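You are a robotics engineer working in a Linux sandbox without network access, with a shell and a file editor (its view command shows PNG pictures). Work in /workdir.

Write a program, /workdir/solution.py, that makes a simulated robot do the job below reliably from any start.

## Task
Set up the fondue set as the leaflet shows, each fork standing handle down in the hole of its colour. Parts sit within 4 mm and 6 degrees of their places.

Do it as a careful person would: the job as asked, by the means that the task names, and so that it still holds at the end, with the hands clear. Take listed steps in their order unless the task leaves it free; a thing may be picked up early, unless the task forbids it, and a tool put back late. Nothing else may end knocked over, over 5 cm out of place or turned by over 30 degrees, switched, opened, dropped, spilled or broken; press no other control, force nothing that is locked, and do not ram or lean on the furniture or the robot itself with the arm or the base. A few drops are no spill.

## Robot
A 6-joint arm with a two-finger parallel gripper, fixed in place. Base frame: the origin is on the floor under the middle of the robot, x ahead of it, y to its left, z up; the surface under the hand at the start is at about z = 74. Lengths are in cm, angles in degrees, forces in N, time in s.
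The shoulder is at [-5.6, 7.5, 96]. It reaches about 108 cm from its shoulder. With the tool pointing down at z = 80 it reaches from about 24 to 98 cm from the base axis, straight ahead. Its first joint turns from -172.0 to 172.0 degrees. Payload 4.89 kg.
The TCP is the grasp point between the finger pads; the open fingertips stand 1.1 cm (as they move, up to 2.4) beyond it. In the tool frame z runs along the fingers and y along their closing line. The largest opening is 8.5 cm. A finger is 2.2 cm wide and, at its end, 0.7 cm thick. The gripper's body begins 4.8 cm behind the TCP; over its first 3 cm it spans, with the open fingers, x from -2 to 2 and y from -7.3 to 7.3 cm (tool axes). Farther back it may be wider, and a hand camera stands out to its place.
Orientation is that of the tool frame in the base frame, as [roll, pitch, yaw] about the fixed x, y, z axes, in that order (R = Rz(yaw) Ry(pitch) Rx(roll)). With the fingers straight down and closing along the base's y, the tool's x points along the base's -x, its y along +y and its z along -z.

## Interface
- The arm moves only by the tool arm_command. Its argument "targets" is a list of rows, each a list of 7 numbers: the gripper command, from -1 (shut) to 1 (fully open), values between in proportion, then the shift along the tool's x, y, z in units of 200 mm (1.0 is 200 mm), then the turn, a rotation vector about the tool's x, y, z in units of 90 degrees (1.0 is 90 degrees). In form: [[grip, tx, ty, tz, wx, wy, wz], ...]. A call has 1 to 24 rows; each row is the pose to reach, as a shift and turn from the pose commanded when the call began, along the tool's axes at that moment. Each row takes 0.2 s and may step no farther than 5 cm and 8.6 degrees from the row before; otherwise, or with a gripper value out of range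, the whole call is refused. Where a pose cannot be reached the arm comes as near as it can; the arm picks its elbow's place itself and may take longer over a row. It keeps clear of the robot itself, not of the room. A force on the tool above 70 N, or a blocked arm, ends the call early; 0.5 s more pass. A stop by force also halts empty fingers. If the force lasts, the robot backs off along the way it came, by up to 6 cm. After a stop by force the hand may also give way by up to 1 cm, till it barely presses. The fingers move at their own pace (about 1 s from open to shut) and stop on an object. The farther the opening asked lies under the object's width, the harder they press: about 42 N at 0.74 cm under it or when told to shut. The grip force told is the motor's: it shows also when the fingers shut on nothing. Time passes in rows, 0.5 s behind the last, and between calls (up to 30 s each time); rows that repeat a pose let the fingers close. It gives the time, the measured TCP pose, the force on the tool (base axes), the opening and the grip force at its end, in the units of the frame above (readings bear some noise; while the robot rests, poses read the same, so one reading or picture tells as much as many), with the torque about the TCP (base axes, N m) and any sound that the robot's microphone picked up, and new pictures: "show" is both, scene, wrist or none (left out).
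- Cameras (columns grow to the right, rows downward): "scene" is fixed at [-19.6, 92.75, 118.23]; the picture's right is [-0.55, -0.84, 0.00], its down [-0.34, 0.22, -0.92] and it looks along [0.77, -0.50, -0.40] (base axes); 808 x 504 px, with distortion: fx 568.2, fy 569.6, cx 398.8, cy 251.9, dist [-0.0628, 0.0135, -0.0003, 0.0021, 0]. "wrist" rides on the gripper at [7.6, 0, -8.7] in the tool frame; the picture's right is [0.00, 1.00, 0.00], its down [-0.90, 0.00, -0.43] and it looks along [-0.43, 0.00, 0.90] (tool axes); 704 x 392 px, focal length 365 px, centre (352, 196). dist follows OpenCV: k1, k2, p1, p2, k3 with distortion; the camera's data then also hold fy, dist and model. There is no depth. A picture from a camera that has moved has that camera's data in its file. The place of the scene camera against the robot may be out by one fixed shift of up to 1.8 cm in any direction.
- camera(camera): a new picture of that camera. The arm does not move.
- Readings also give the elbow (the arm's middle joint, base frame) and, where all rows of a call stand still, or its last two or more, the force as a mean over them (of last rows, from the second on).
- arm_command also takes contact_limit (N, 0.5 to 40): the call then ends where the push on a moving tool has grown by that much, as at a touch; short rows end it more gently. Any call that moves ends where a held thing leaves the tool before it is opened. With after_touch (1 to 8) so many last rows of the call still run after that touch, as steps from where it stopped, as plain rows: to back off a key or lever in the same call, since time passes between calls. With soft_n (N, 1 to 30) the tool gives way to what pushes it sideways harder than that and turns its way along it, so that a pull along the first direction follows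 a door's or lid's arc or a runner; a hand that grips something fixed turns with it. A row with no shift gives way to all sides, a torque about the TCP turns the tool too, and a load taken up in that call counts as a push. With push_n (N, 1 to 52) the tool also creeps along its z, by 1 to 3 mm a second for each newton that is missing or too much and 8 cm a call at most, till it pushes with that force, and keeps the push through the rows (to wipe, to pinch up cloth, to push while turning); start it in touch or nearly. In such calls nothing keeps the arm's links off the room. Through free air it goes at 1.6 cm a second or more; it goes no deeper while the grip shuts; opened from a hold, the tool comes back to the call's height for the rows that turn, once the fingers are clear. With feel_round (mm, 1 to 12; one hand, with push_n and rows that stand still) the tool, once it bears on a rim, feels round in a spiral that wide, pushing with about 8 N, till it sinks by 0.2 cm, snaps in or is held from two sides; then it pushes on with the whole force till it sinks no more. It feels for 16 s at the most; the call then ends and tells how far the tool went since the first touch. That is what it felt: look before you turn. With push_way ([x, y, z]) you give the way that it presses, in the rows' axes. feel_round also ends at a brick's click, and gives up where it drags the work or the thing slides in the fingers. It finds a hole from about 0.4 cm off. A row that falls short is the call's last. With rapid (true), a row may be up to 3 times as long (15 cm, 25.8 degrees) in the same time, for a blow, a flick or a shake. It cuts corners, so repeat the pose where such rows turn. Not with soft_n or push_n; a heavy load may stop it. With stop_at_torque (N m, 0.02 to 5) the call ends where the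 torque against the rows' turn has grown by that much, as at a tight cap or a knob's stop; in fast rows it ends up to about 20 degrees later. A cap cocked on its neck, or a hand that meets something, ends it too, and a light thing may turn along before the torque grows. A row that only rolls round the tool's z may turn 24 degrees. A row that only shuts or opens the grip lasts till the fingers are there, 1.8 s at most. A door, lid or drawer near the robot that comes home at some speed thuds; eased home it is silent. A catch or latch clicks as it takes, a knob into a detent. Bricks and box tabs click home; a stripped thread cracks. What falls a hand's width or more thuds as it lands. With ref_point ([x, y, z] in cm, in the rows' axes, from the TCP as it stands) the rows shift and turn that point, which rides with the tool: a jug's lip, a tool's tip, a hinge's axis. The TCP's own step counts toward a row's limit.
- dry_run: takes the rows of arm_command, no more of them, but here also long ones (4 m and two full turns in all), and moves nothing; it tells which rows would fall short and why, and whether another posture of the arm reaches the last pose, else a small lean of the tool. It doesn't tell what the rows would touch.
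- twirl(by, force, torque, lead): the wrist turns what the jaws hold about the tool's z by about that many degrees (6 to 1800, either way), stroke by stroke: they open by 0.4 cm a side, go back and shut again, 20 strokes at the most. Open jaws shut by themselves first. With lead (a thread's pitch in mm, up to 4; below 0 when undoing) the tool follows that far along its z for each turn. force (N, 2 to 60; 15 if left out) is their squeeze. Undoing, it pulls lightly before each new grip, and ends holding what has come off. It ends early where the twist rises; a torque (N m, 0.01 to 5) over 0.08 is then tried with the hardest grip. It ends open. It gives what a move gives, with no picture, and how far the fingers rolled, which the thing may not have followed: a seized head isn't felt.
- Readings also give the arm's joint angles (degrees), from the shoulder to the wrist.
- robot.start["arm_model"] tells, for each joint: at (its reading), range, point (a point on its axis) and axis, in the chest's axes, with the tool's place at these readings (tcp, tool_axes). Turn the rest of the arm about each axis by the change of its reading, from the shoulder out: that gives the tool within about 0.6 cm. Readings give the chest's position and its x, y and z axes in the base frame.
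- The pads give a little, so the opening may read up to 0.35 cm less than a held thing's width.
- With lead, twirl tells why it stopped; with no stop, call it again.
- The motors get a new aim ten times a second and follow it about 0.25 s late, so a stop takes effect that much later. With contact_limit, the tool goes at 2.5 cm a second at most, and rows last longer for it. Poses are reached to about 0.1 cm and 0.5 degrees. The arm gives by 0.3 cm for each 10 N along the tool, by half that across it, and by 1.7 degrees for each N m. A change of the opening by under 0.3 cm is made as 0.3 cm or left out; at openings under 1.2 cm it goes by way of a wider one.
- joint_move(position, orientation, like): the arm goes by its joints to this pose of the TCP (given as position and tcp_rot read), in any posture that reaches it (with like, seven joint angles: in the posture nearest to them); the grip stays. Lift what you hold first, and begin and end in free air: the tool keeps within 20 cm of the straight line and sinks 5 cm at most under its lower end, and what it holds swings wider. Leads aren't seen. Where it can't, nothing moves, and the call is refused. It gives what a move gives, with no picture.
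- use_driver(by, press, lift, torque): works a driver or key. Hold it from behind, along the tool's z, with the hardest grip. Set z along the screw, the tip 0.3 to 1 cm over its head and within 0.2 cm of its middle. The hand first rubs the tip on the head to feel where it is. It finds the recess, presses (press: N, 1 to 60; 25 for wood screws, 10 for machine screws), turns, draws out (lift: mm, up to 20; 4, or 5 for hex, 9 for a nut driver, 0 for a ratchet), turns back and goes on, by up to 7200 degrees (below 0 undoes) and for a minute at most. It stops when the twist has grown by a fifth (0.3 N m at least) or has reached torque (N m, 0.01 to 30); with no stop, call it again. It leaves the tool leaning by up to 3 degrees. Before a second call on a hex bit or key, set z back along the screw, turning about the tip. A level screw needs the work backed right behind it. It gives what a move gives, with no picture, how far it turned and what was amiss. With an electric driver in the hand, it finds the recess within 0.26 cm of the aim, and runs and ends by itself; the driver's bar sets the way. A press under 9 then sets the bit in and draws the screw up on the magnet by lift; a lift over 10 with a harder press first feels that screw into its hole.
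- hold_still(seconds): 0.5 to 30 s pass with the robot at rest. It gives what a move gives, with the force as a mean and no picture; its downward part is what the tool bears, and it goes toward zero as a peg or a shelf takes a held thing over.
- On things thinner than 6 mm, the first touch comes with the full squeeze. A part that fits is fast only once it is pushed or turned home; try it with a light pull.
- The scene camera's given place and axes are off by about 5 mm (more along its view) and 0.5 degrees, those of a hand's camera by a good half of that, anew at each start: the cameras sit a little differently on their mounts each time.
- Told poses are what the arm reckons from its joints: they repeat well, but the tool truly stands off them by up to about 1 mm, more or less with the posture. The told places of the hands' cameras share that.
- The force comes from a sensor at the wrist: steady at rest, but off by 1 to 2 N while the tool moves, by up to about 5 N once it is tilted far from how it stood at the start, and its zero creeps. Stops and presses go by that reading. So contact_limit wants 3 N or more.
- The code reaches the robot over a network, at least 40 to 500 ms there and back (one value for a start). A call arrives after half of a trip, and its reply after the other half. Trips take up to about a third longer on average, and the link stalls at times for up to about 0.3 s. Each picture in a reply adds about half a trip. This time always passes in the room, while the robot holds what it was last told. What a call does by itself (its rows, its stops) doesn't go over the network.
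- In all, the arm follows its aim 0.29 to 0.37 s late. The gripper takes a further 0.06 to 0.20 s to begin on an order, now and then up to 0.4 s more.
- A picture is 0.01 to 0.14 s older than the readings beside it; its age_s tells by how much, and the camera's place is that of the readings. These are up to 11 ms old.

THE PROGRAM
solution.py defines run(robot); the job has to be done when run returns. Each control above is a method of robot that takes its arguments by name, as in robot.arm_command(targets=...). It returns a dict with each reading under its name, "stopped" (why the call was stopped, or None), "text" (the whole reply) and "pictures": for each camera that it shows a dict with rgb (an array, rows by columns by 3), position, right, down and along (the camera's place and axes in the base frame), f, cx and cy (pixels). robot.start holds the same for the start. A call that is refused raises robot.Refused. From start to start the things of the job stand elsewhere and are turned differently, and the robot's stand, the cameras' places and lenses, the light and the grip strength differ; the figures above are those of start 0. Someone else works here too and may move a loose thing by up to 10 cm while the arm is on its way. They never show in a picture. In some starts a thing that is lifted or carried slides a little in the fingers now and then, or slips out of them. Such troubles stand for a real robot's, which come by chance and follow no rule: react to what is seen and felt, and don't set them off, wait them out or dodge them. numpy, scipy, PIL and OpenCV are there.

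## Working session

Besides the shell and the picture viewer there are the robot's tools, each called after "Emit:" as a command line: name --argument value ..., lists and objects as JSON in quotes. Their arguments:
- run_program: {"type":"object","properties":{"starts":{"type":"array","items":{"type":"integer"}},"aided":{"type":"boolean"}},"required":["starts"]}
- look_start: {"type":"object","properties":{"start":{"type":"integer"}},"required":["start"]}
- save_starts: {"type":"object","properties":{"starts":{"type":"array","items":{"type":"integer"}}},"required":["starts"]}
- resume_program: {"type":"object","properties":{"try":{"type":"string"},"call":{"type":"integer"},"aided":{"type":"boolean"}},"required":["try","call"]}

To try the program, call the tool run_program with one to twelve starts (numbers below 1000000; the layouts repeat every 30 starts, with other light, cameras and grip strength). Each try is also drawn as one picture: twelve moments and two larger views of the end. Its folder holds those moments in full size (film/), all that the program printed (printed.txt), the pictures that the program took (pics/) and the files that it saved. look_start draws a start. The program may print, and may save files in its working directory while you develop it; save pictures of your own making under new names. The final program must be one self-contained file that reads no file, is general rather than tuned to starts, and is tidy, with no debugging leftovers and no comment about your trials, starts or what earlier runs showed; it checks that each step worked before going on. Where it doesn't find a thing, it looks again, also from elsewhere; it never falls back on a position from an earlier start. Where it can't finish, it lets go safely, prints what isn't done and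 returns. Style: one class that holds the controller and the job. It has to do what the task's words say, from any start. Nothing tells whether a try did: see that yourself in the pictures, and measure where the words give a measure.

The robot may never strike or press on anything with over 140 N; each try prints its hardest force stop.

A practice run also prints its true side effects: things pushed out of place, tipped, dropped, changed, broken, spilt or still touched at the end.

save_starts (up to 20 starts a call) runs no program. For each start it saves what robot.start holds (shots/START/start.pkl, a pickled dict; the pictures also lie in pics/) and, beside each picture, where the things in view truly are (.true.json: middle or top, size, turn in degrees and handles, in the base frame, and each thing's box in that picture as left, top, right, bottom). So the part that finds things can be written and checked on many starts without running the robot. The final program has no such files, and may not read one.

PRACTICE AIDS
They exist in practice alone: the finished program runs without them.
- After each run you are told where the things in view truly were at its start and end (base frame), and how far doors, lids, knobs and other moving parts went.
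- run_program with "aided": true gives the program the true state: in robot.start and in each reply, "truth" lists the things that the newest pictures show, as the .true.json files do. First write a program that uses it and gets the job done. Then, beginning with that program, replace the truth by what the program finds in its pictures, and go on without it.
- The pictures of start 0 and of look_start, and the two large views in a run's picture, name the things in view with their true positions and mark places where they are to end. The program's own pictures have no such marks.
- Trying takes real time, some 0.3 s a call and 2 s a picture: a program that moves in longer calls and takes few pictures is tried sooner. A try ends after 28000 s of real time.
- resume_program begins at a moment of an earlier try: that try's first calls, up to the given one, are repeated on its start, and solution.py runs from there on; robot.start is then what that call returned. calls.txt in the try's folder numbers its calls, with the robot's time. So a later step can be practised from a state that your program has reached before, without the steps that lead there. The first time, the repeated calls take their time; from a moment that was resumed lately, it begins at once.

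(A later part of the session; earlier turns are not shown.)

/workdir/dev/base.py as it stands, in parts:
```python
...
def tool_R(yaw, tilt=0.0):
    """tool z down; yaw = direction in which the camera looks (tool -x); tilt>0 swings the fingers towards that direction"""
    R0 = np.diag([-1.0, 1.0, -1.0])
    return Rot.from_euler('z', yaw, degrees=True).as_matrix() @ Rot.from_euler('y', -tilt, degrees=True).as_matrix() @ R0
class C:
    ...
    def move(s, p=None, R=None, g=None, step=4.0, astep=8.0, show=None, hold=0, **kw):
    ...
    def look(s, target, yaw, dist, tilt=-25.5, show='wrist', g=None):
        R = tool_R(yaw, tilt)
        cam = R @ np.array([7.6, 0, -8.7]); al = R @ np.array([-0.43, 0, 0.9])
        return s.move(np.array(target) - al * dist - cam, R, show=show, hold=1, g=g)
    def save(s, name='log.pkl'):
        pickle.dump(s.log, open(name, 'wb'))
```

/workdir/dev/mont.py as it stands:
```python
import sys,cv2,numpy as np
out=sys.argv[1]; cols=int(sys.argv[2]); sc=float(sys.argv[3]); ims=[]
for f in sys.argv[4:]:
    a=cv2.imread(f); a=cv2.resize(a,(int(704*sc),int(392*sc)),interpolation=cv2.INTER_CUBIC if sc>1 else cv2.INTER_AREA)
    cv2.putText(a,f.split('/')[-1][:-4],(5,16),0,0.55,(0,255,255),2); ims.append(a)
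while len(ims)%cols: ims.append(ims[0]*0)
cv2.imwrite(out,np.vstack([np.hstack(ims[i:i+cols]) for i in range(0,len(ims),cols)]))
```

Emit:
run_program --starts '[23]' --aided true

```text
start 23: the program ran to its end; ended at 107 s after 43 calls; force stops 0; side effects: none; picture: runs/004_start23/film.png
truly, at the start (base frame, cm): fondue board middle [52.0, 38.8, 75.4], turned -42.0 degrees; stand leg middle [23.4, 63.7, 79.4], turned -68.0 degrees; stand leg middle [25.6, 58.1, 79.4], turned -68.0 degrees; stand leg middle [27.8, 52.6, 79.4], turned -68.0 degrees; candle cup middle [16.3, 59.8, 75.2], turned -68.0 degrees; tea light middle [20.0, 50.6, 75.2], turned -68.0 degrees; pot ring middle [34.9, 61.8, 75.7], turned -68.0 degrees; fondue pot middle [77.9, 17.3, 77.6], turned -64.0 degrees; red fondue fork middle [63.9, 10.8, 76.0], turned 118.0 degrees; yellow fondue fork middle [67.5, 12.5, 76.0], turned 118.0 degrees; blue fondue fork middle [60.3, 9.0, 76.0], turned 118.0 degrees; pot tray middle [71.6, 14.3, 75.1], turned -64.0 degrees; fondue set leaflet middle [73.7, 60.6, 87.3], turned -39.0 degrees
truly, at the end (base frame, cm): fondue board middle [52.0, 38.8, 75.4], turned -42.0 degrees; stand leg middle [23.4, 63.7, 79.4], turned -68.0 degrees; stand leg middle [25.6, 58.1, 79.4], turned -68.0 degrees; stand leg middle [27.8, 52.6, 79.4], turned -68.0 degrees; candle cup middle [16.3, 59.8, 75.2], turned -68.0 degrees; tea light middle [20.0, 50.6, 75.2], turned -68.0 degrees; pot ring middle [34.9, 61.8, 75.7], turned -68.0 degrees; fondue pot middle [77.9, 17.3, 77.6], turned -64.0 degrees; red fondue fork middle [63.9, 10.8, 76.0], turned 118.0 degrees; yellow fondue fork middle [67.5, 12.5, 76.0], turned 118.0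 degrees; blue fondue fork middle [60.3, 9.0, 76.0], turned 118.0 degrees; pot tray middle [71.6, 14.3, 75.1], turned -64.0 degrees; fondue set leaflet middle [73.7, 60.6, 87.3], turned -39.0 degrees
[73.28, 47.27, 88.92] [73.24213848 47.32246228 88.93999531]
[60.02, 58.04, 88.91] [60.03065714 58.02090893 88.93999531]
[63.16, 61.95, 96.91] [63.17725909 61.90663874 96.93999531]
[74.1, 53.1, 96.91] [74.05730255 53.09615326 96.93999531]
[80.24, 54.46, 103.94] [ 80.31248835  54.46460151 103.93999531]
[68.68, 63.96, 103.96] [ 68.65529893  63.90440737 103.93999531]
[51.68, 38.46, 90.0] [51.68985194 38.48985194 89.97634306]
[51.69, 39.14, 89.98] [51.68985194 39.11014806 89.97634306]
[52.36, 39.11, 90.03] [52.31014806 39.11014806 89.97634306]
[51.72, 38.49, 90.02] [51.68985194 38.48985194 89.97634306]
[52.29, 38.51, 90.01] [52.31014806 38.48985194 89.97634306]
[34.23, 61.13, 90.84] [34.21199674 61.11199674 90.79833445]
[34.58, 62.1, 88.92] [34.58985194 62.11014806 88.87634306]
[29.24, 67.37, 86.35] [29.30188316 67.39811684 86.24184878]
[77.58, 17.08, 90.72] [77.58985194 16.98985194 90.77634306]
[77.59, 17.63, 90.84] [77.58985194 17.61014806 90.77634306]
[66.84, 17.33, 84.83] [66.85499208 17.3        84.79834703]
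```

```bash
cd /workdir; P=runs/004_start23/pics; ls $P/*wrist.png | tr '\n' ' '; python3 - <<'EOF'
import cv2,glob,numpy as np
fs=sorted(glob.glob('/workdir/runs/004_start23/pics/*wrist.png'))[1:7]
ims=[cv2.rotate(cv2.imread(f),cv2.ROTATE_180) for f in fs]
m=np.vstack([np.hstack([ims[5],ims[4]]),np.hstack([ims[2],ims[3]]),np.hstack([ims[1],ims[0]])])
cv2.imwrite('/tmp/m.png',m)
EOF
```

```text
runs/004_start23/pics/000_wrist.png runs/004_start23/pics/002_wrist.png runs/004_start23/pics/004_wrist.png runs/004_start23/pics/005_wrist.png runs/004_start23/pics/006_wrist.png runs/004_start23/pics/008_wrist.png runs/004_start23/pics/009_wrist.png runs/004_start23/pics/013_wrist.png runs/004_start23/pics/016_wrist.png runs/004_start23/pics/019_wrist.png runs/004_start23/pics/023_wrist.png runs/004_start23/pics/026_wrist.png runs/004_start23/pics/030_wrist.png runs/004_start23/pics/031_wrist.png runs/004_start23/pics/033_wrist.png runs/004_start23/pics/035_wrist.png runs/004_start23/pics/037_wrist.png runs/004_start23/pics/038_wrist.png runs/004_start23/pics/043_wrist.png runs/004_start23/pics/046_wrist.png runs/004_start23/pics/051_wrist.png runs/004_start23/pics/052_wrist.png runs/004_start23/pics/054_wrist.png runs/004_start23/pics/056_wrist.png runs/004_start23/pics/058_wrist.png runs/004_start23/pics/059_wrist.png 
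```

View /tmp/m.png

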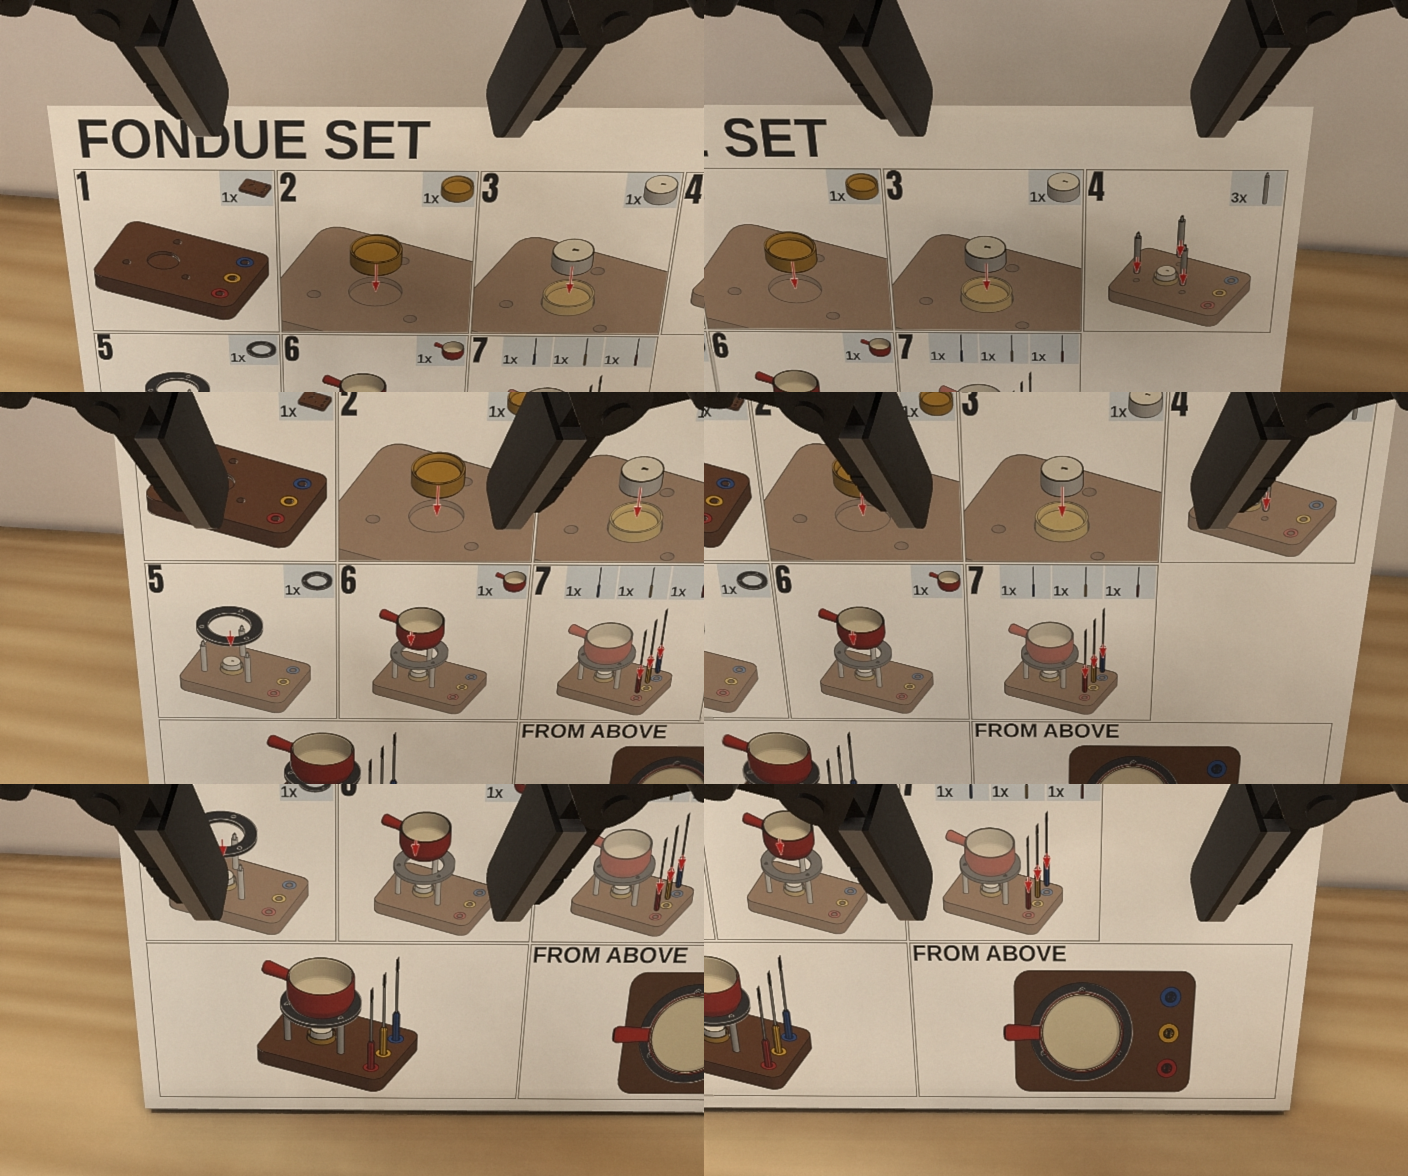

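```bash
cd /workdir; P=runs/004_start23/pics; python3 - <<'EOF'
import cv2,glob,numpy as np
P='/workdir/runs/004_start23/pics/'
a=cv2.rotate(cv2.imread(P+'004_wrist.png'),cv2.ROTATE_180)[160:320,250:430]
b=cv2.rotate(cv2.imread(P+'002_wrist.png'),cv2.ROTATE_180)[160:320,290:500]
cv2.imwrite('/tmp/z.png',cv2.resize(np.hstack([a,b]),None,fx=3.6,fy=3.6,interpolation=cv2.INTER_CUBIC))
EOF
python3 dev/mont.py /tmp/m.png 2 1 $P/0{16,30,31,33,35,38,43,46}_wrist.png;python3 dev/mont.py /tmp/m2.png 2 1 $P/0{51,52,54,56,58,59}_wrist.png
```

```text
(no output)
```

View /tmp/z.png

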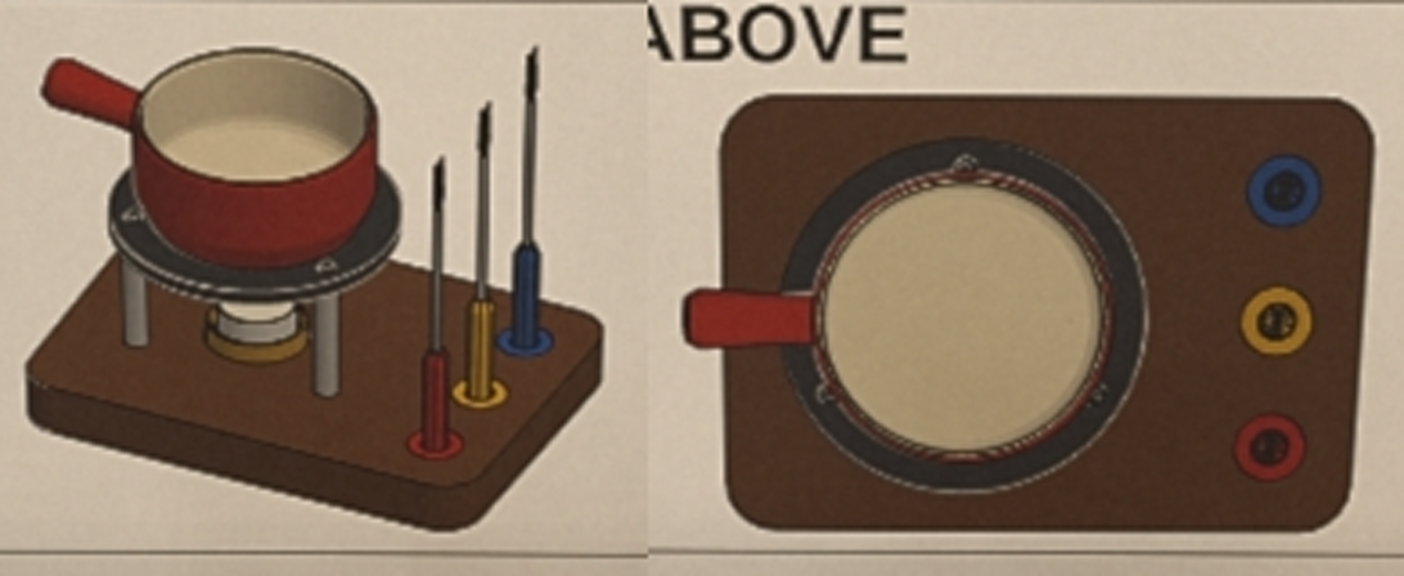

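View /tmp/m.png

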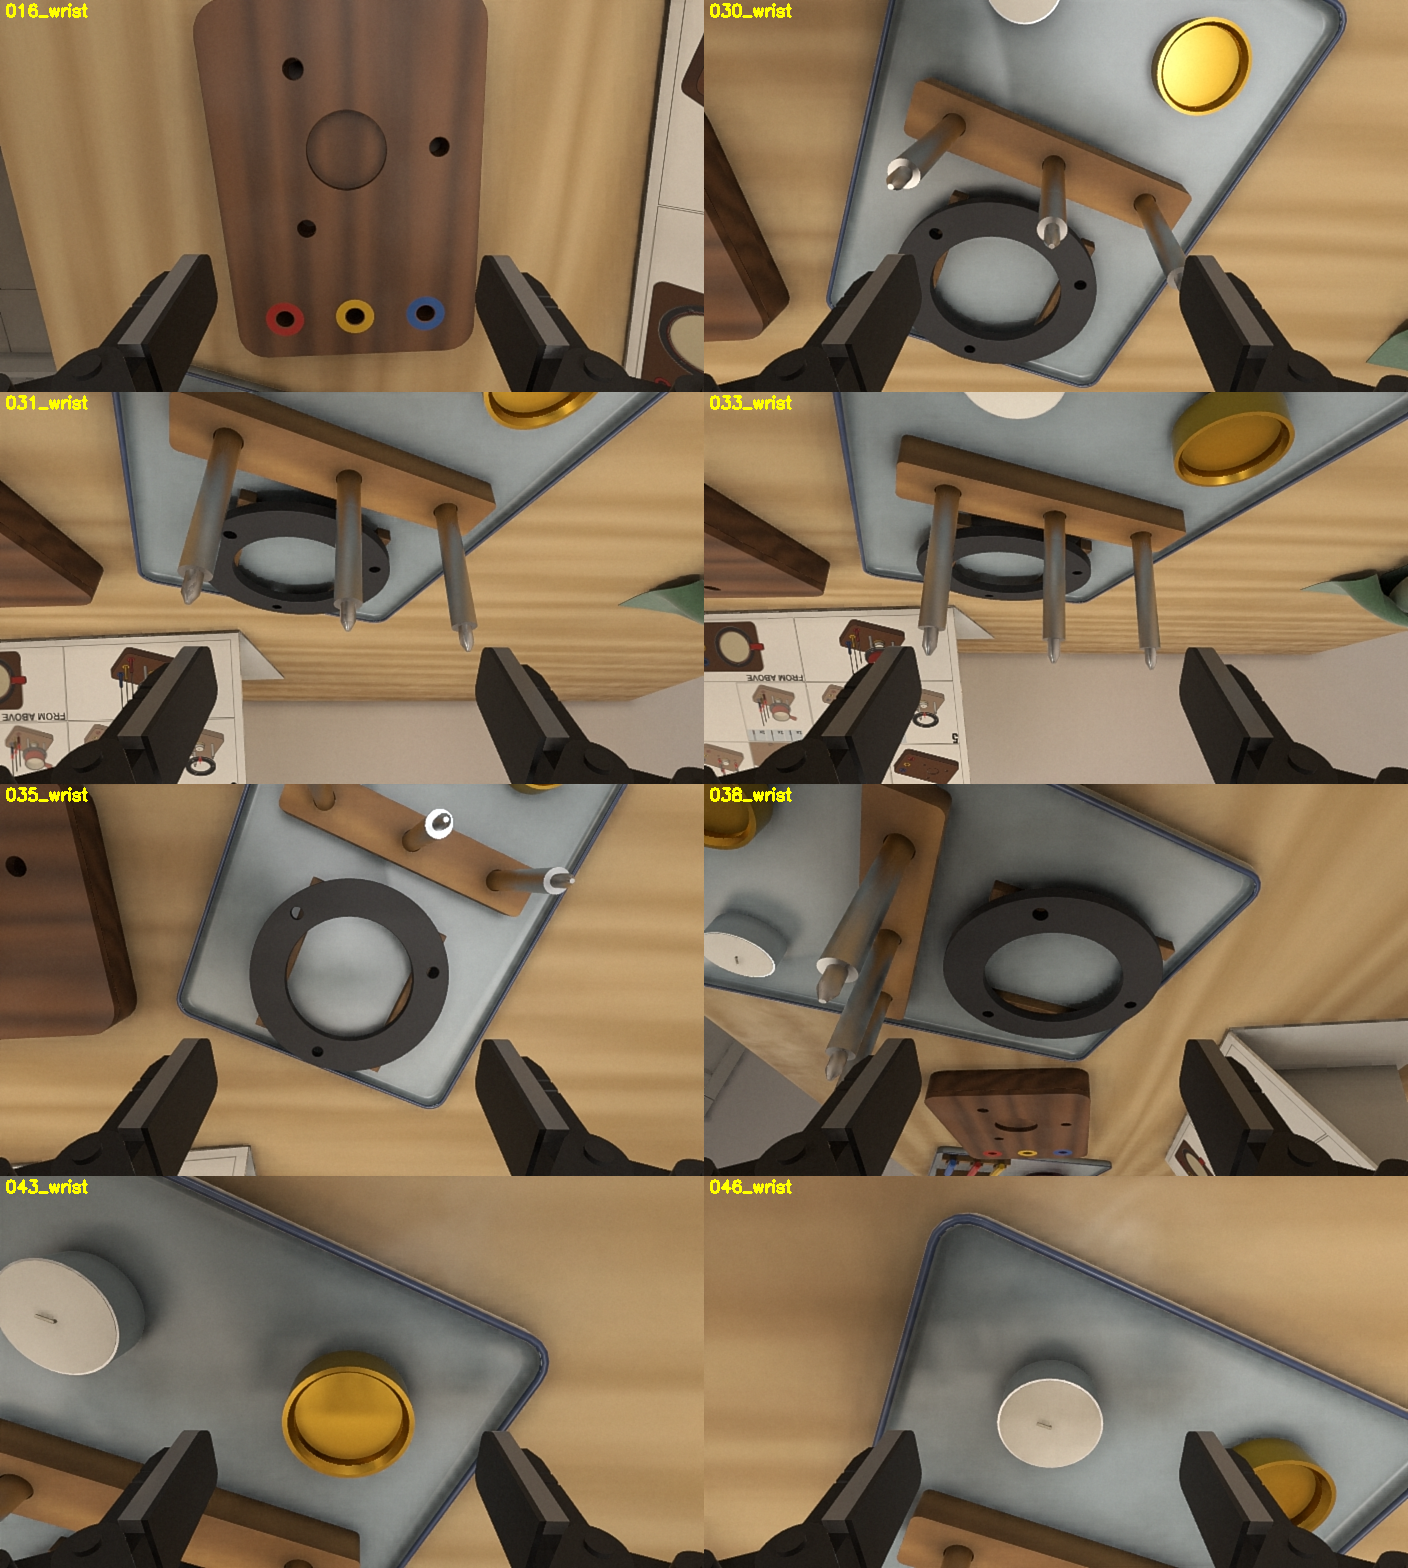

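View /tmp/m2.png

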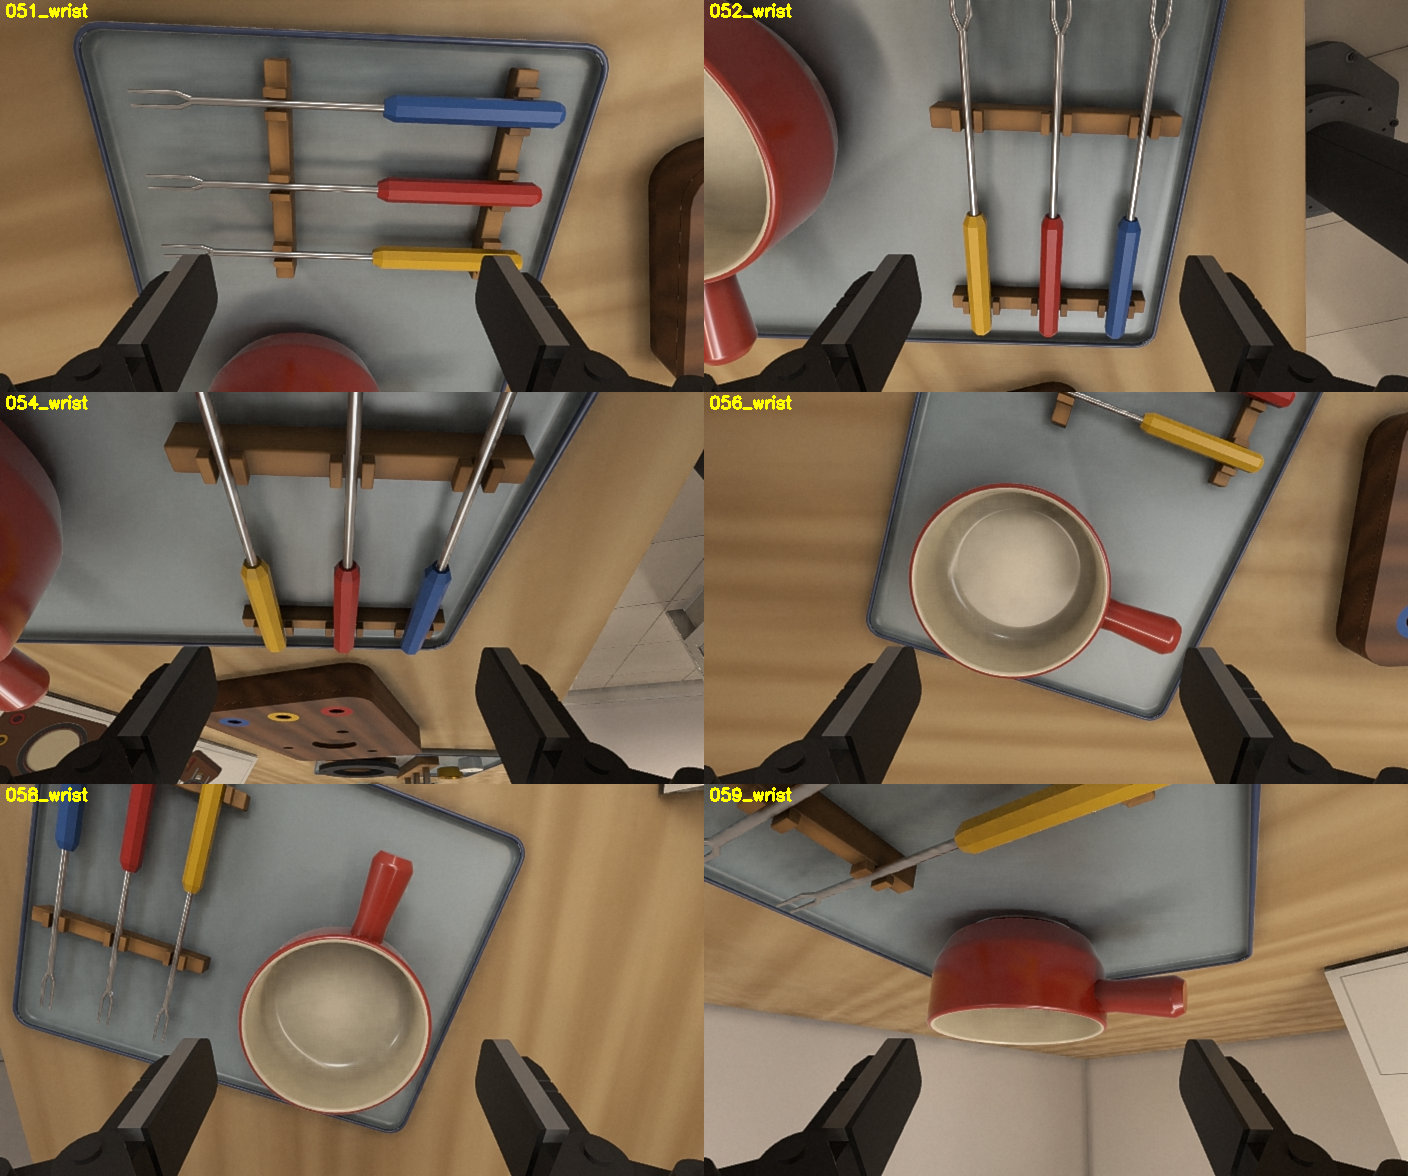

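```bash
cd /workdir; python3 - <<'EOF'
import pickle,numpy as np,json
from scipy.spatial.transform import Rotation as Rot
np.set_printoptions(precision=3,suppress=True,linewidth=200)
def rel(d):
    R=Rot.from_euler('xyz',d['tcp_rot'],degrees=True).as_matrix(); w=d['pictures']['wrist']
    C=np.stack([w['right'],w['down'],w['along']],1)
    N=np.stack([[0,1,0],[-np.cos(.4451),0,-np.sin(.4451)],[-np.sin(.4451),0,np.cos(.4451)]],1)
    return R.T@(w['position']-np.array(d['position'])), np.degrees(Rot.from_matrix(N.T@R.T@C).as_rotvec()), w['f'],w['cx'],w['cy'],w['age_s'],w.get('dist')
L=pickle.load(open('runs/004_start23/log.pkl','rb'))
for d in L: print(*rel(d))
print(L[0].keys())
for s in range(30):
    d=pickle.load(open(f'shots/{s}/start.pkl','rb')); t=json.load(open(f'shots/{s}/pics/000_scene.true.json'))['things']
    print(s,*rel(d),t[0]['foot_top_z'],d['pictures']['scene']['f'], d['arm_model']['point'][0],d['pictures']['wrist']['rgb'].shape)
EOF
```

```text
[ 7.551 -0.024 -8.621] [ 0.023 -0.016 -0.06 ] 365.1 352.0 196.0 0.045 None
[ 7.555 -0.037 -8.632] [ 0.076 -0.058 -0.102] 365.1 352.0 196.0 0.043 None
[ 7.585 -0.023 -8.637] [ 0.047 -0.083  0.006] 365.1 352.0 196.0 0.048 None
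[ 7.571 -0.051 -8.619] [ 0.003 -0.033 -0.054] 365.1 352.0 196.0 0.027 None
[ 7.54  -0.04  -8.616] [ 0.026 -0.013 -0.062] 365.1 352.0 196.0 0.031 None
[ 7.565 -0.011 -8.625] [ 0.075 -0.108 -0.045] 365.1 352.0 196.0 0.019 None
[ 7.537 -0.027 -8.683] [ 0.033 -0.03   0.   ] 365.1 352.0 196.0 0.023 None
[ 7.613  0.079 -8.66 ] [-0.074 -0.059 -0.002] 365.1 352.0 196.0 0.029 None
[ 7.708  0.036 -8.633] [-0.025  0.06   0.022] 365.1 352.0 196.0 0.029 None
[ 7.555 -0.019 -8.639] [-0.015 -0.089  0.024] 365.1 352.0 196.0 0.023 None
[ 7.643 -0.091 -8.645] [0.123 0.06  0.008] 365.1 352.0 196.0 0.042 None
[ 7.562 -0.007 -8.661] [-0.004 -0.093  0.   ] 365.1 352.0 196.0 0.031 None
[ 7.58  -0.052 -8.604] [ 0.037  0.011 -0.043] 365.1 352.0 196.0 0.047 None
[ 7.6   -0.043 -8.618] [ 0.085 -0.015 -0.083] 365.1 352.0 196.0 0.034 None
[ 7.566 -0.021 -8.647] [-0.009 -0.033  0.018] 365.1 352.0 196.0 0.041 None
[ 7.6    0.064 -8.652] [-0.035 -0.005 -0.015] 365.1 352.0 196.0 0.029 None
[ 7.607  0.123 -8.633] [-0.03  -0.073 -0.016] 365.1 352.0 196.0 0.018 None
[ 7.581 -0.044 -8.647] [ 0.08  -0.082 -0.029] 365.1 352.0 196.0 0.025 None
[ 7.539 -0.029 -8.667] [ 0.011 -0.053 -0.031] 365.1 352.0 196.0 0.032 None
[ 7.535 -0.012 -8.67 ] [ 0.035 -0.033 -0.012] 365.1 352.0 196.0 0.031 None
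[ 7.623 -0.106 -8.637] [ 0.124  0.013 -0.045] 365.1 352.0 196.0 0.033 None
[ 7.634 -0.09  -8.646] [ 0.121 -0.016 -0.037] 365.1 352.0 196.0 0.018 None
[ 7.547 -0.032 -8.661] [ 0.032 -0.073 -0.009] 365.1 352.0 196.0 0.03 None
[ 7.578  0.1   -8.666] [-0.014 -0.016 -0.055] 365.1 352.0 196.0 0.049 None
[ 7.617 -0.    -8.593] [-0.042 -0.018 -0.056] 365.1 352.0 196.0 0.05 None
dict_keys(['stopped', 'text', 'time', 'position', 'tcp_rot', 'force', 'torque', 'opening', 'finger_force', 'joint angles', 'elbow', "joints allow a turn about the tool's z of", 'chest position', 'chest axes', 'truth', 'pictures'])
0 [ 7.72 -0.01 -8.66] [-0.01   0.097  0.088] 365.1 352.0 196.0 0.039 None [74.0, 76.8] 568.2 [6.0, 0.0, 0.0] (392, 704, 3)
1 [ 7.59   0.075 -8.65 ] [-0.038 -0.023  0.005] 365.1 352.0 196.0 0.039 None [74.0, 76.8] 610.9 [6.0, 0.0, 0.0] (392, 704, 3)
2 [ 7.725 -0.04  -8.617] [-0.02   0.101 -0.046] 365.1 352.0 196.0 0.05 None [74.0, 76.8] 642.6 [6.0, 0.0, 0.0] (392, 704, 3)
3 [ 7.72  0.   -8.66] [-0.015 -0.047 -0.059] 365.1 352.0 196.0 0.039 None [74.0, 76.8] 634.8 [6.0, 0.0, 0.0] (392, 704, 3)
4 [ 7.53   0.023 -8.64 ] [-0.061  0.009 -0.006] 365.1 352.0 196.0 0.026 None [74.0, 76.8] 538.5 [6.0, 0.0, 0.0] (392, 704, 3)
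5 [ 7.56  0.02 -8.67] [ 0.008 -0.157  0.   ] 365.1 352.0 196.0 0.044 None [74.0, 76.8] 576.7 [6.0, 0.0, 0.0] (392, 704, 3)
6 [ 7.66  -0.098 -8.63 ] [-0.01   0.025 -0.035] 365.1 352.0 196.0 0.027 None [74.0, 76.8] 545.8 [6.0, 0.0, 0.0] (392, 704, 3)
7 [ 7.63   0.113 -8.65 ] [ 0.003 -0.122  0.079] 365.1 352.0 196.0 0.085 None [74.0, 76.8] 583.1 [6.0, 0.0, 0.0] (392, 704, 3)
8 [ 7.52   0.027 -8.65 ] [ 0.021  0.016 -0.067] 365.1 352.0 196.0 0.032 None [74.0, 76.8] 567.5 [6.0, 0.0, 0.0] (392, 704, 3)
9 [ 7.75  0.04 -8.65] [-0.022  0.024 -0.079] 365.1 352.0 196.0 0.114 None [74.0, 76.8] 580.3 [6.0, 0.0, 0.0] (392, 704, 3)
10 [ 7.72 -0.01 -8.64] [-0.01  -0.126  0.011] 365.1 352.0 196.0 0.031 None [74.0, 76.8] 614.9 [6.0, 0.0, 0.0] (392, 704, 3)
11 [ 7.705  0.025 -8.654] [ 0.027 -0.081  0.08 ] 365.1 352.0 196.0 0.032 None [74.0, 76.8] 642.6 [6.0, 0.0, 0.0] (392, 704, 3)
12 [ 7.6  -0.09 -8.63] [-0.022  0.07  -0.017] 365.1 352.0 196.0 0.036 None [74.0, 76.8] 562.8 [6.0, 0.0, 0.0] (392, 704, 3)
13 [ 7.53  -0.035 -8.61 ] [-0.009 -0.172 -0.025] 365.1 352.0 196.0 0.124 None [74.0, 76.8] 573.0 [6.0, 0.0, 0.0] (392, 704, 3)
14 [ 7.62 -0.14 -8.63] [ 0.021 -0.024 -0.069] 365.1 352.0 196.0 0.031 None [74.0, 76.8] 527.6 [6.0, 0.0, 0.0] (392, 704, 3)
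15 [ 7.63  -0.085 -8.677] [-0.038 -0.076  0.03 ] 365.1 352.0 196.0 0.036 None [74.0, 76.8] 642.6 [6.0, 0.0, 0.0] (392, 704, 3)
16 [ 7.72 -0.03 -8.64] [ 0.047 -0.113 -0.083] 365.1 352.0 196.0 0.106 None [74.0, 76.8] 570.0 [6.0, 0.0, 0.0] (392, 704, 3)
17 [ 7.58  0.09 -8.63] [ 0.055 -0.098  0.062] 365.1 352.0 196.0 0.029 None [74.0, 76.8] 620.3 [6.0, 0.0, 0.0] (392, 704, 3)
18 [ 7.63 -0.07 -8.65] [-0.063 -0.057 -0.001] 365.1 352.0 196.0 0.05 None [74.0, 76.8] 642.6 [6.0, 0.0, 0.0] (392, 704, 3)
19 [ 7.58   0.115 -8.66 ] [ 0.072 -0.031 -0.063] 365.1 352.0 196.0 0.019 None [74.0, 76.8] 625.4 [6.0, 0.0, 0.0] (392, 704, 3)
20 [ 7.54  -0.051 -8.65 ] [ 0.024 -0.074 -0.035] 365.1 352.0 196.0 0.041 None [74.0, 76.8] 642.6 [6.0, 0.0, 0.0] (392, 704, 3)
21 [ 7.58  -0.122 -8.64 ] [ 0.016 -0.083  0.06 ] 365.1 352.0 196.0 0.023 None [74.0, 76.8] 619.0 [6.0, 0.0, 0.0] (392, 704, 3)
22 [ 7.55  0.06 -8.67] [ 0.008 -0.058 -0.007] 365.1 352.0 196.0 0.033 None [74.0, 76.8] 642.6 [6.0, 0.0, 0.0] (392, 704, 3)
23 [ 7.515  0.07  -8.663] [ 0.008 -0.064 -0.012] 365.1 352.0 196.0 0.032 None [74.0, 76.8] 599.2 [6.0, 0.0, 0.0] (392, 704, 3)
24 [ 7.525  0.02  -8.633] [ 0.057  0.053 -0.129] 365.1 352.0 196.0 0.11 None [74.0, 76.8] 642.6 [6.0, 0.0, 0.0] (392, 704, 3)
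25 [ 7.525 -0.033 -8.637] [-0.002 -0.07  -0.176] 365.1 352.0 196.0 0.081 None [74.0, 76.8] 613.6 [6.0, 0.0, 0.0] (392, 704, 3)
26 [ 7.525  0.015 -8.653] [ 0.016 -0.027  0.023] 365.1 352.0 196.0 0.048 None [74.0, 76.8] 589.6 [6.0, 0.0, 0.0] (392, 704, 3)
27 [ 7.72  -0.007 -8.63 ] [ 0.016  0.026 -0.027] 365.1 352.0 196.0 0.033 None [74.0, 76.8] 642.6 [6.0, 0.0, 0.0] (392, 704, 3)
28 [ 7.71 -0.09 -8.63] [-0.01  -0.018 -0.004] 365.1 352.0 196.0 0.036 None [74.0, 76.8] 558.0 [6.0, 0.0, 0.0] (392, 704, 3)
29 [ 7.65   0.095 -8.66 ] [-0.056  0.099  0.105] 365.1 352.0 196.0 0.07 None [74.0, 76.8] 627.6 [6.0, 0.0, 0.0] (392, 704, 3)
```

```bash
cd /workdir; python3 - <<'EOF'
import pickle,numpy as np,json
from scipy.spatial.transform import Rotation as Rot
np.set_printoptions(precision=3,suppress=True,linewidth=200)
for run in ('004_start23','003_start0'):
    L=pickle.load(open(f'runs/{run}/log.pkl','rb'))
    A=[];b=[];rs=[]
    for d in L:
        w=d['pictures']['wrist'];C=np.stack([w['right'],w['down'],w['along']],1)
        R=Rot.from_euler('xyz',d['tcp_rot'],degrees=True).as_matrix()
        rs.append(R.T@C)
        A.append(np.hstack([R,np.eye(3)]));b.append(w['position']-np.array(d['position']))
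    x=np.linalg.lstsq(np.vstack(A),np.hstack(b),rcond=None)[0]; print(x)
    r=(np.vstack(A)@x-np.hstack(b)).reshape(-1,3); print(r.std(0)); print(np.mean(rs,0).round(4).tolist(), np.degrees(np.arcsin(-np.mean(rs,0)[0,2])))
print(np.array([d['pictures']['wrist']['position'] for d in L]))
EOF
```

```text
[ 7.63  -0.001 -8.674  0.077  0.038 -0.023]
[0.016 0.016 0.012]
[[0.0002, -0.9028, -0.4301], [1.0, 0.0005, -0.0006], [0.0008, -0.4301, 0.9028]] 25.474801009154167
[ 7.635  1.207 -8.673  0.76  -0.864 -0.009]
[0.01  0.018 0.019]
[[0.0002, -0.902, -0.4318], [1.0, -0.0001, 0.0006], [-0.0006, -0.4317, 0.902]] 25.57876069604028
[[ 42.14  35.07 118.65]
 [ 47.56  40.58 102.73]
 [ 55.48  48.42  99.32]
 [ 40.24  67.81 102.2 ]
 [ 29.18  45.95  98.47]
 [ 23.15  46.52  97.5 ]
 [ 78.49  24.08 106.19]
 [ 65.02  10.76  92.69]
 [ 66.64  14.65  97.8 ]
 [ 56.81   4.96  90.87]]
```

```bash
cd /workdir; python3 - <<'EOF'
import cv2,numpy as np
P='/workdir/runs/004_start23/pics/'
def cr(f,x,y,w,h,s): 
    a=cv2.imread(P+f)[y:y+h,x:x+w].astype(float)/255
    return cv2.resize((a**0.7*255).astype(np.uint8),None,fx=s,fy=s,interpolation=cv2.INTER_CUBIC)
a=cr('016_wrist.png',260,50,200,150,3); b=cr('016_wrist.png',255,210,200,150,3)
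c=cr('031_wrist.png',160,120,200,150,3); d=cr('043_wrist.png',250,160,200,150,3)
e=cr('035_wrist.png',380,10,200,150,3); f=cr('051_wrist.png',370,70,200,150,3)
cv2.imwrite('/tmp/z.png',np.vstack([np.hstack([a,b]),np.hstack([c,d]),np.hstack([e,f])]))
EOF
```

```text
(no output)
```

View /tmp/z.png

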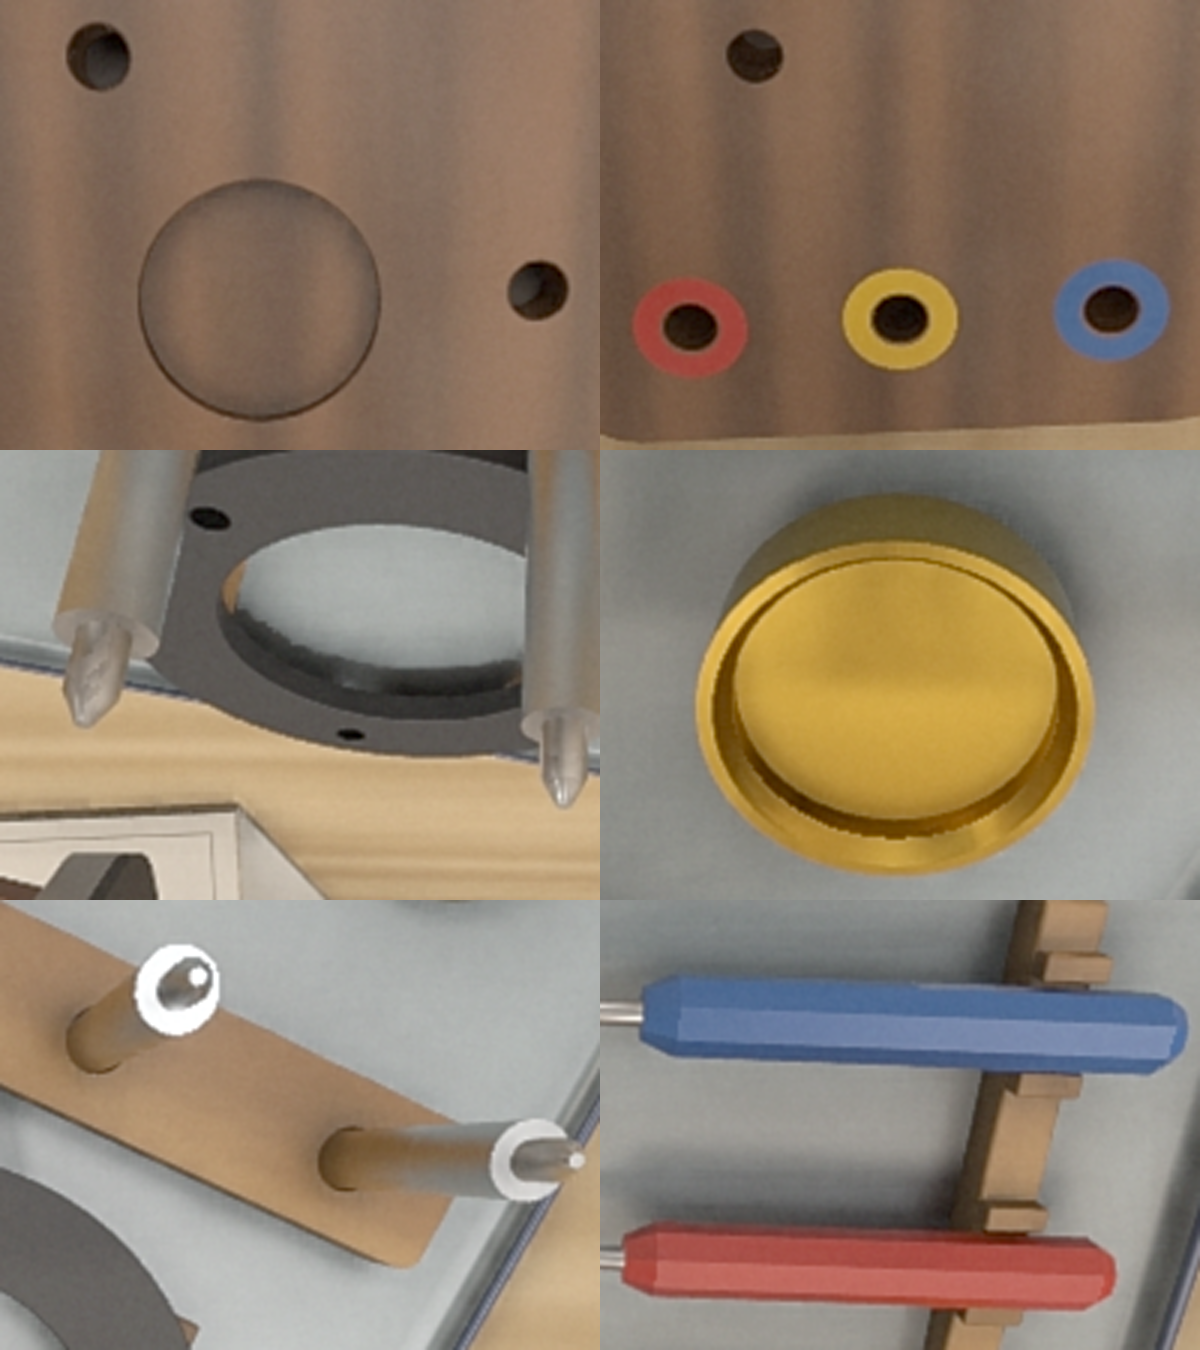

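```bash
cd /workdir; cat > dev/v0.py <<'EOF'
import pickle,numpy as np,cv2
from scipy.spatial.transform import Rotation as Rot
from scipy.optimize import least_squares
from scipy.ndimage import map_coordinates, gaussian_filter1d
np.set_printoptions(precision=3,suppress=True,linewidth=200)
class V:
    def __init__(s,d,fix=np.zeros(7)):
        w=d['pictures']['wrist']; s.rgb=w['rgb']; s.C0=np.stack([w['right'],w['down'],w['along']],1); s.p0=np.array(w['position']); s.f0=w['f']; s.c=np.array([w['cx'],w['cy']]); s.set(fix)
        s.img=cv2.GaussianBlur(s.rgb.astype(np.float32),(0,0),0.6)
    def set(s,fix):
        s.p=s.p0+s.C0@fix[:3]; s.C=s.C0@Rot.from_rotvec(fix[3:6],degrees=True).as_matrix(); s.f=s.f0*(1+fix[6]); return s
    def proj(s,P):
        q=(np.asarray(P)-s.p)@s.C; return q[...,:2]/q[...,2:]*s.f+s.c
    def ray(s,uv):
        uv=np.asarray(uv,float); return np.concatenate([(uv-s.c)/s.f,np.ones(uv.shape[:-1]+(1,))],-1)@s.C.T
    def plane(s,uv,z):
        r=s.ray(uv); return s.p+r*((z-s.p[2])/r[...,2])[...,None]
    def sample(s,uv):
        return cv2.remap(s.img,uv[...,0].astype(np.float32),uv[...,1].astype(np.float32),cv2.INTER_LINEAR)
    def circ(s,c,r,w,n=48,pol=0):
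        a=np.arange(n)*2*np.pi/n; d=np.stack([np.cos(a),np.sin(a),0*a],1); t=np.linspace(-w,w,41)
        P=np.asarray(c)+d[:,None]*(r+t)[None,:,None]; S=s.sample(s.proj(P))
        G=np.gradient(gaussian_filter1d(S,1,axis=1),axis=1); g=np.linalg.norm(G,axis=2) if pol==0 else pol*G.sum(2)
        k=g[:,1:-1].argmax(1)+1; i=np.arange(n); y0,y1,y2=g[i,k-1],g[i,k],g[i,k+1]
        o=np.clip(0.5*(y0-y2)/(y0-2*y1+y2-1e-9),-1,1)
        return s.proj(np.asarray(c)+d*(r+t[k]+o*(t[1]-t[0]))[:,None])
def fitc(P):
    x=np.r_[P[:,:2].mean(0),1]; r=least_squares(lambda x:np.linalg.norm(P[:,:2]-x[:2],axis=1)-x[2],x,loss='cauchy',f_scale=0.03); return r.x, np.median(abs(r.fun))
EOF
cat > dev/fitboard.py <<'EOF'
import sys; sys.path.insert(0,'dev')
from v0 import *
L=pickle.load(open('runs/004_start23/log.pkl','rb'))[6:11]
vs=[V(d) for d in L]
a=np.radians(-42); Rb=np.array([[np.cos(a),-np.sin(a)],[np.sin(a),np.cos(a)]]); b=np.array([52,38.8])
v=vs[1]; px=[(292,69),(439,147),(306,228),(346,150),(285,319),(355,316),(425,313)]
P=np.array([v.plane(np.array(p),76.8) for p in px]); print((P[:,:2]-b)@Rb)
rad=[.65,.65,.65,2.5,1.4,1.4,1.4]
fix=np.zeros(7)
for it in range(4):
    obs=[]
    for i,v in enumerate(vs):
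        for j in range(7):
            c=P[j].copy()
            if it==0 and j!=3:
                # darkest spot nearby
                g=np.stack(np.meshgrid(np.linspace(-1,1,41),np.linspace(-1,1,41),[0]),-1)[:,:,0]+c
                S=cv2.GaussianBlur(v.sample(v.proj(g)).sum(2),(0,0),6); k=np.unravel_index(S.argmin(),S.shape); c=g[k]
            if it==0 and j==3: continue
            uv=v.circ(c,rad[j],0.25,pol=1 if j<4 else 0); x,e=fitc(v.plane(uv,c[2]))
            ok=e<0.015 and abs(x[2]-rad[j])<0.15
            if it==3: print(i,j,x,e,ok)
            if ok: obs.append((i,j,uv))
    def res(x):
        out=[]
        for v in vs: v.set(np.r_[x[:6],0])
        for i,j,uv in obs:
            q=vs[i].plane(uv,x[6]); out.append(np.linalg.norm(q[:,:2]-x[7+3*j:9+3*j],axis=1)-x[9+3*j])
        return np.r_[np.concatenate(out),x[:3]*0.03,x[3:6]*0.03,(x[6]-76.8)*0.3]
    x0=np.r_[fix[:6],76.8,np.c_[P[:,:2],rad].ravel()]
    r=least_squares(res,x0,loss='cauchy',f_scale=0.03); fix[:6]=r.x[:6]; res(r.x)
    H=r.x[7:].reshape(-1,3); P=np.c_[H[:,:2],[r.x[6]]*7]; rad=H[:,2]
    print(r.x[:7],np.median(abs(r.fun)))
print(np.c_[(P[:,:2]-b)@Rb,rad])
u=P[6,:2]-P[4,:2];u/=np.linalg.norm(u); Rb=np.array([[u[1],u[0]],[-u[0],u[1]]]); print((P[:,:2]-P[3,:2])@Rb)
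EOF
python3 dev/fitboard.py
```

```text
[[-8.041 -3.087]
 [-2.941  5.743]
 [ 2.07  -3.095]
 [-3.042 -0.13 ]
 [ 8.981 -5.196]
 [ 8.986 -0.129]
 [ 8.99   4.915]]
[ 0.571  0.137  4.047  0.032 -1.172  4.195 76.862] 0.009583100375154974
[ 0.478  0.133  3.749  0.042 -0.88   3.033 76.873] 0.010313156373462196
[ 0.55   0.131  3.246  0.034 -1.041  3.54  76.846] 0.00944367705907101
0 0 [45.439 41.99   0.548] 0.00602953796220429 True
0 1 [53.945 44.152  0.541] 0.008394780784487688 True
0 2 [51.565 35.702  0.553] 0.006666382248995406 True
0 3 [27.414 29.633 24.229] 0.0020387580996690247 False
0 4 [54.394 30.172  1.184] 0.0049858258109222175 True
0 5 [57.535 33.225  1.187] 0.005985367136982722 True
0 6 [60.658 36.297  1.173] 0.01806326529232327 False
1 0 [45.441 42.003  0.553] 0.005638458848360672 True
1 1 [53.941 44.163  0.549] 0.005879137407503066 True
1 2 [51.555 35.715  0.546] 0.007365091102109533 True
1 3 [27.417 29.636 24.227] 0.004077146512042162 False
1 4 [54.387 30.158  1.189] 0.005941771755245462 True
1 5 [57.524 33.215  1.188] 0.005862978097925797 True
1 6 [60.667 36.28   1.186] 0.007410524076875702 True
2 0 [45.464 42.002  0.545] 0.008300400837913502 True
2 1 [53.962 44.157  0.552] 0.005411159223202677 True
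2 2 [51.58  35.712  0.544] 0.0073189989282854695 True
2 3 [27.41  29.636 24.232] 0.0030414094744006803 False
2 4 [54.4   30.156  1.192] 0.009589498506280103 True
2 5 [57.534 33.211  1.189] 0.00697770044812851 True
2 6 [60.675 36.266  1.19 ] 0.006499724416111796 True
3 0 [45.443 41.988  0.551] 0.006222263063396849 True
3 1 [53.946 44.142  0.541] 0.009825594271343885 True
3 2 [51.559 35.701  0.55 ] 0.0062537008386800985 True
3 3 [27.416 29.636 24.228] 0.0032147961332142927 False
3 4 [54.397 30.173  1.189] 0.004355296541542764 True
3 5 [57.538 33.224  1.187] 0.008501356093896129 True
3 6 [60.664 36.287  1.177] 0.017048763353662566 False
4 0 [45.455 41.995  0.544] 0.006902450816837213 True
4 1 [53.944 44.162  0.544] 0.008156316153044185 True
4 2 [51.556 35.718  0.549] 0.004763424769768265 True
4 3 [27.427 29.641 24.223] 0.0041331560785558 False
4 4 [54.371 30.188  1.184] 0.0075133521129355785 True
4 5 [57.504 33.241  1.187] 0.006212087865610116 True
4 6 [60.648 36.3    1.185] 0.005036714313269908 True
[ 0.5    0.134  3.399  0.05  -0.915  3.121 76.854] 0.009775895719764338
[[  -6.936   -2.047    0.544]
 [  -2.159    5.226    0.542]
 [   1.75    -2.556    0.544]
 [ 111.526 -161.293  -88.754]
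 [   7.528   -4.718    1.177]
 [   7.783   -0.383    1.178]
 [   8.031    3.956    1.177]]
[[-127.475  152.127]
 [-123.126  159.664]
 [-118.774  152.122]
 [   0.       0.   ]
 [-112.88   150.297]
 [-112.876  154.64 ]
 [-112.88   158.986]]
```

```bash
cd /workdir; cat dev/base.py > solution.py; cat >> solution.py <<'EOF'
def run(robot):
    c = C(robot)
    T = {t['name']: t for t in robot.start['truth']}
    b = np.array(T['fondue board']['centre']); b[2]=76.8
    c.move([b[0]-8,b[1]-8,112], tool_R(45, 0))
    c.look(b, 45, 52, tilt=-10)
    for yaw,d,t in ((45,36,-20),(45,19,-15),(-45,22,10),(-135,30,-15),(-45,34,-20),(45,24,15),(135,22,-10)):
        c.move([b[0]-3,b[1]-3,102], tool_R(yaw, 0))
        c.look(b, yaw, d, tilt=t)
    c.move([b[0]-8,b[1]-8,105], tool_R(45, 0))
    legs=[np.array(t['centre']) for t in robot.start['truth'] if t['name']=='stand leg']
    c.look(legs[1], 45, 36, tilt=-10)
    c.look(legs[1]+[0,0,3], 45, 18, tilt=-10)
    c.look(legs[1]+[0,0,3], -45, 22, tilt=0)
    c.look(legs[1]+[0,0,3], 45, 22, tilt=15)
    c.look(T['pot ring']['centre'], 45, 25,tilt=-5)
    c.look(T['pot ring']['centre'], -45, 25,tilt=-5)
    m=np.array(T['tea light']['centre'])/2+np.array(T['candle cup']['centre'])/2
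    c.look(m, -45, 26,tilt=-10)
    c.look(m, 45, 26,tilt=0)
    c.look(m, 45, 17,tilt=-5)
    c.move(m+[0,0,25])
    f=np.array(T['red fondue fork']['centre'])
    c.move(f+[0,0,25])
    c.look(f,45,36,tilt=-10)
    c.look(f,45,20,tilt=-10)
    c.look(f,130,22,tilt=0)
    c.move(f+[0,0,25],tool_R(45,0))
    c.look(np.array(T['fondue pot']['centre'])+[0,0,3], 20, 24,tilt=0)
    c.look(np.array(T['fondue pot']['centre'])+[0,0,3], -65, 22,tilt=-10)
    c.move([b[0]-8,b[1]-8,105], tool_R(45, 0))
    c.move([b[0]-8,b[1]-8,85], tool_R(45, 0),show='both')
    c.move([b[0]-8,b[1]-8,85], tool_R(-45, 0),show='both')
    for g in (0.5,0,-0.4,-0.7,-1):
        c.move(g=g,hold=4,show='wrist'); print(g,c.last['opening'])
    c.move(R=tool_R(135, 0),show='both')
    c.save()
EOF
```

```text
(no output)
```

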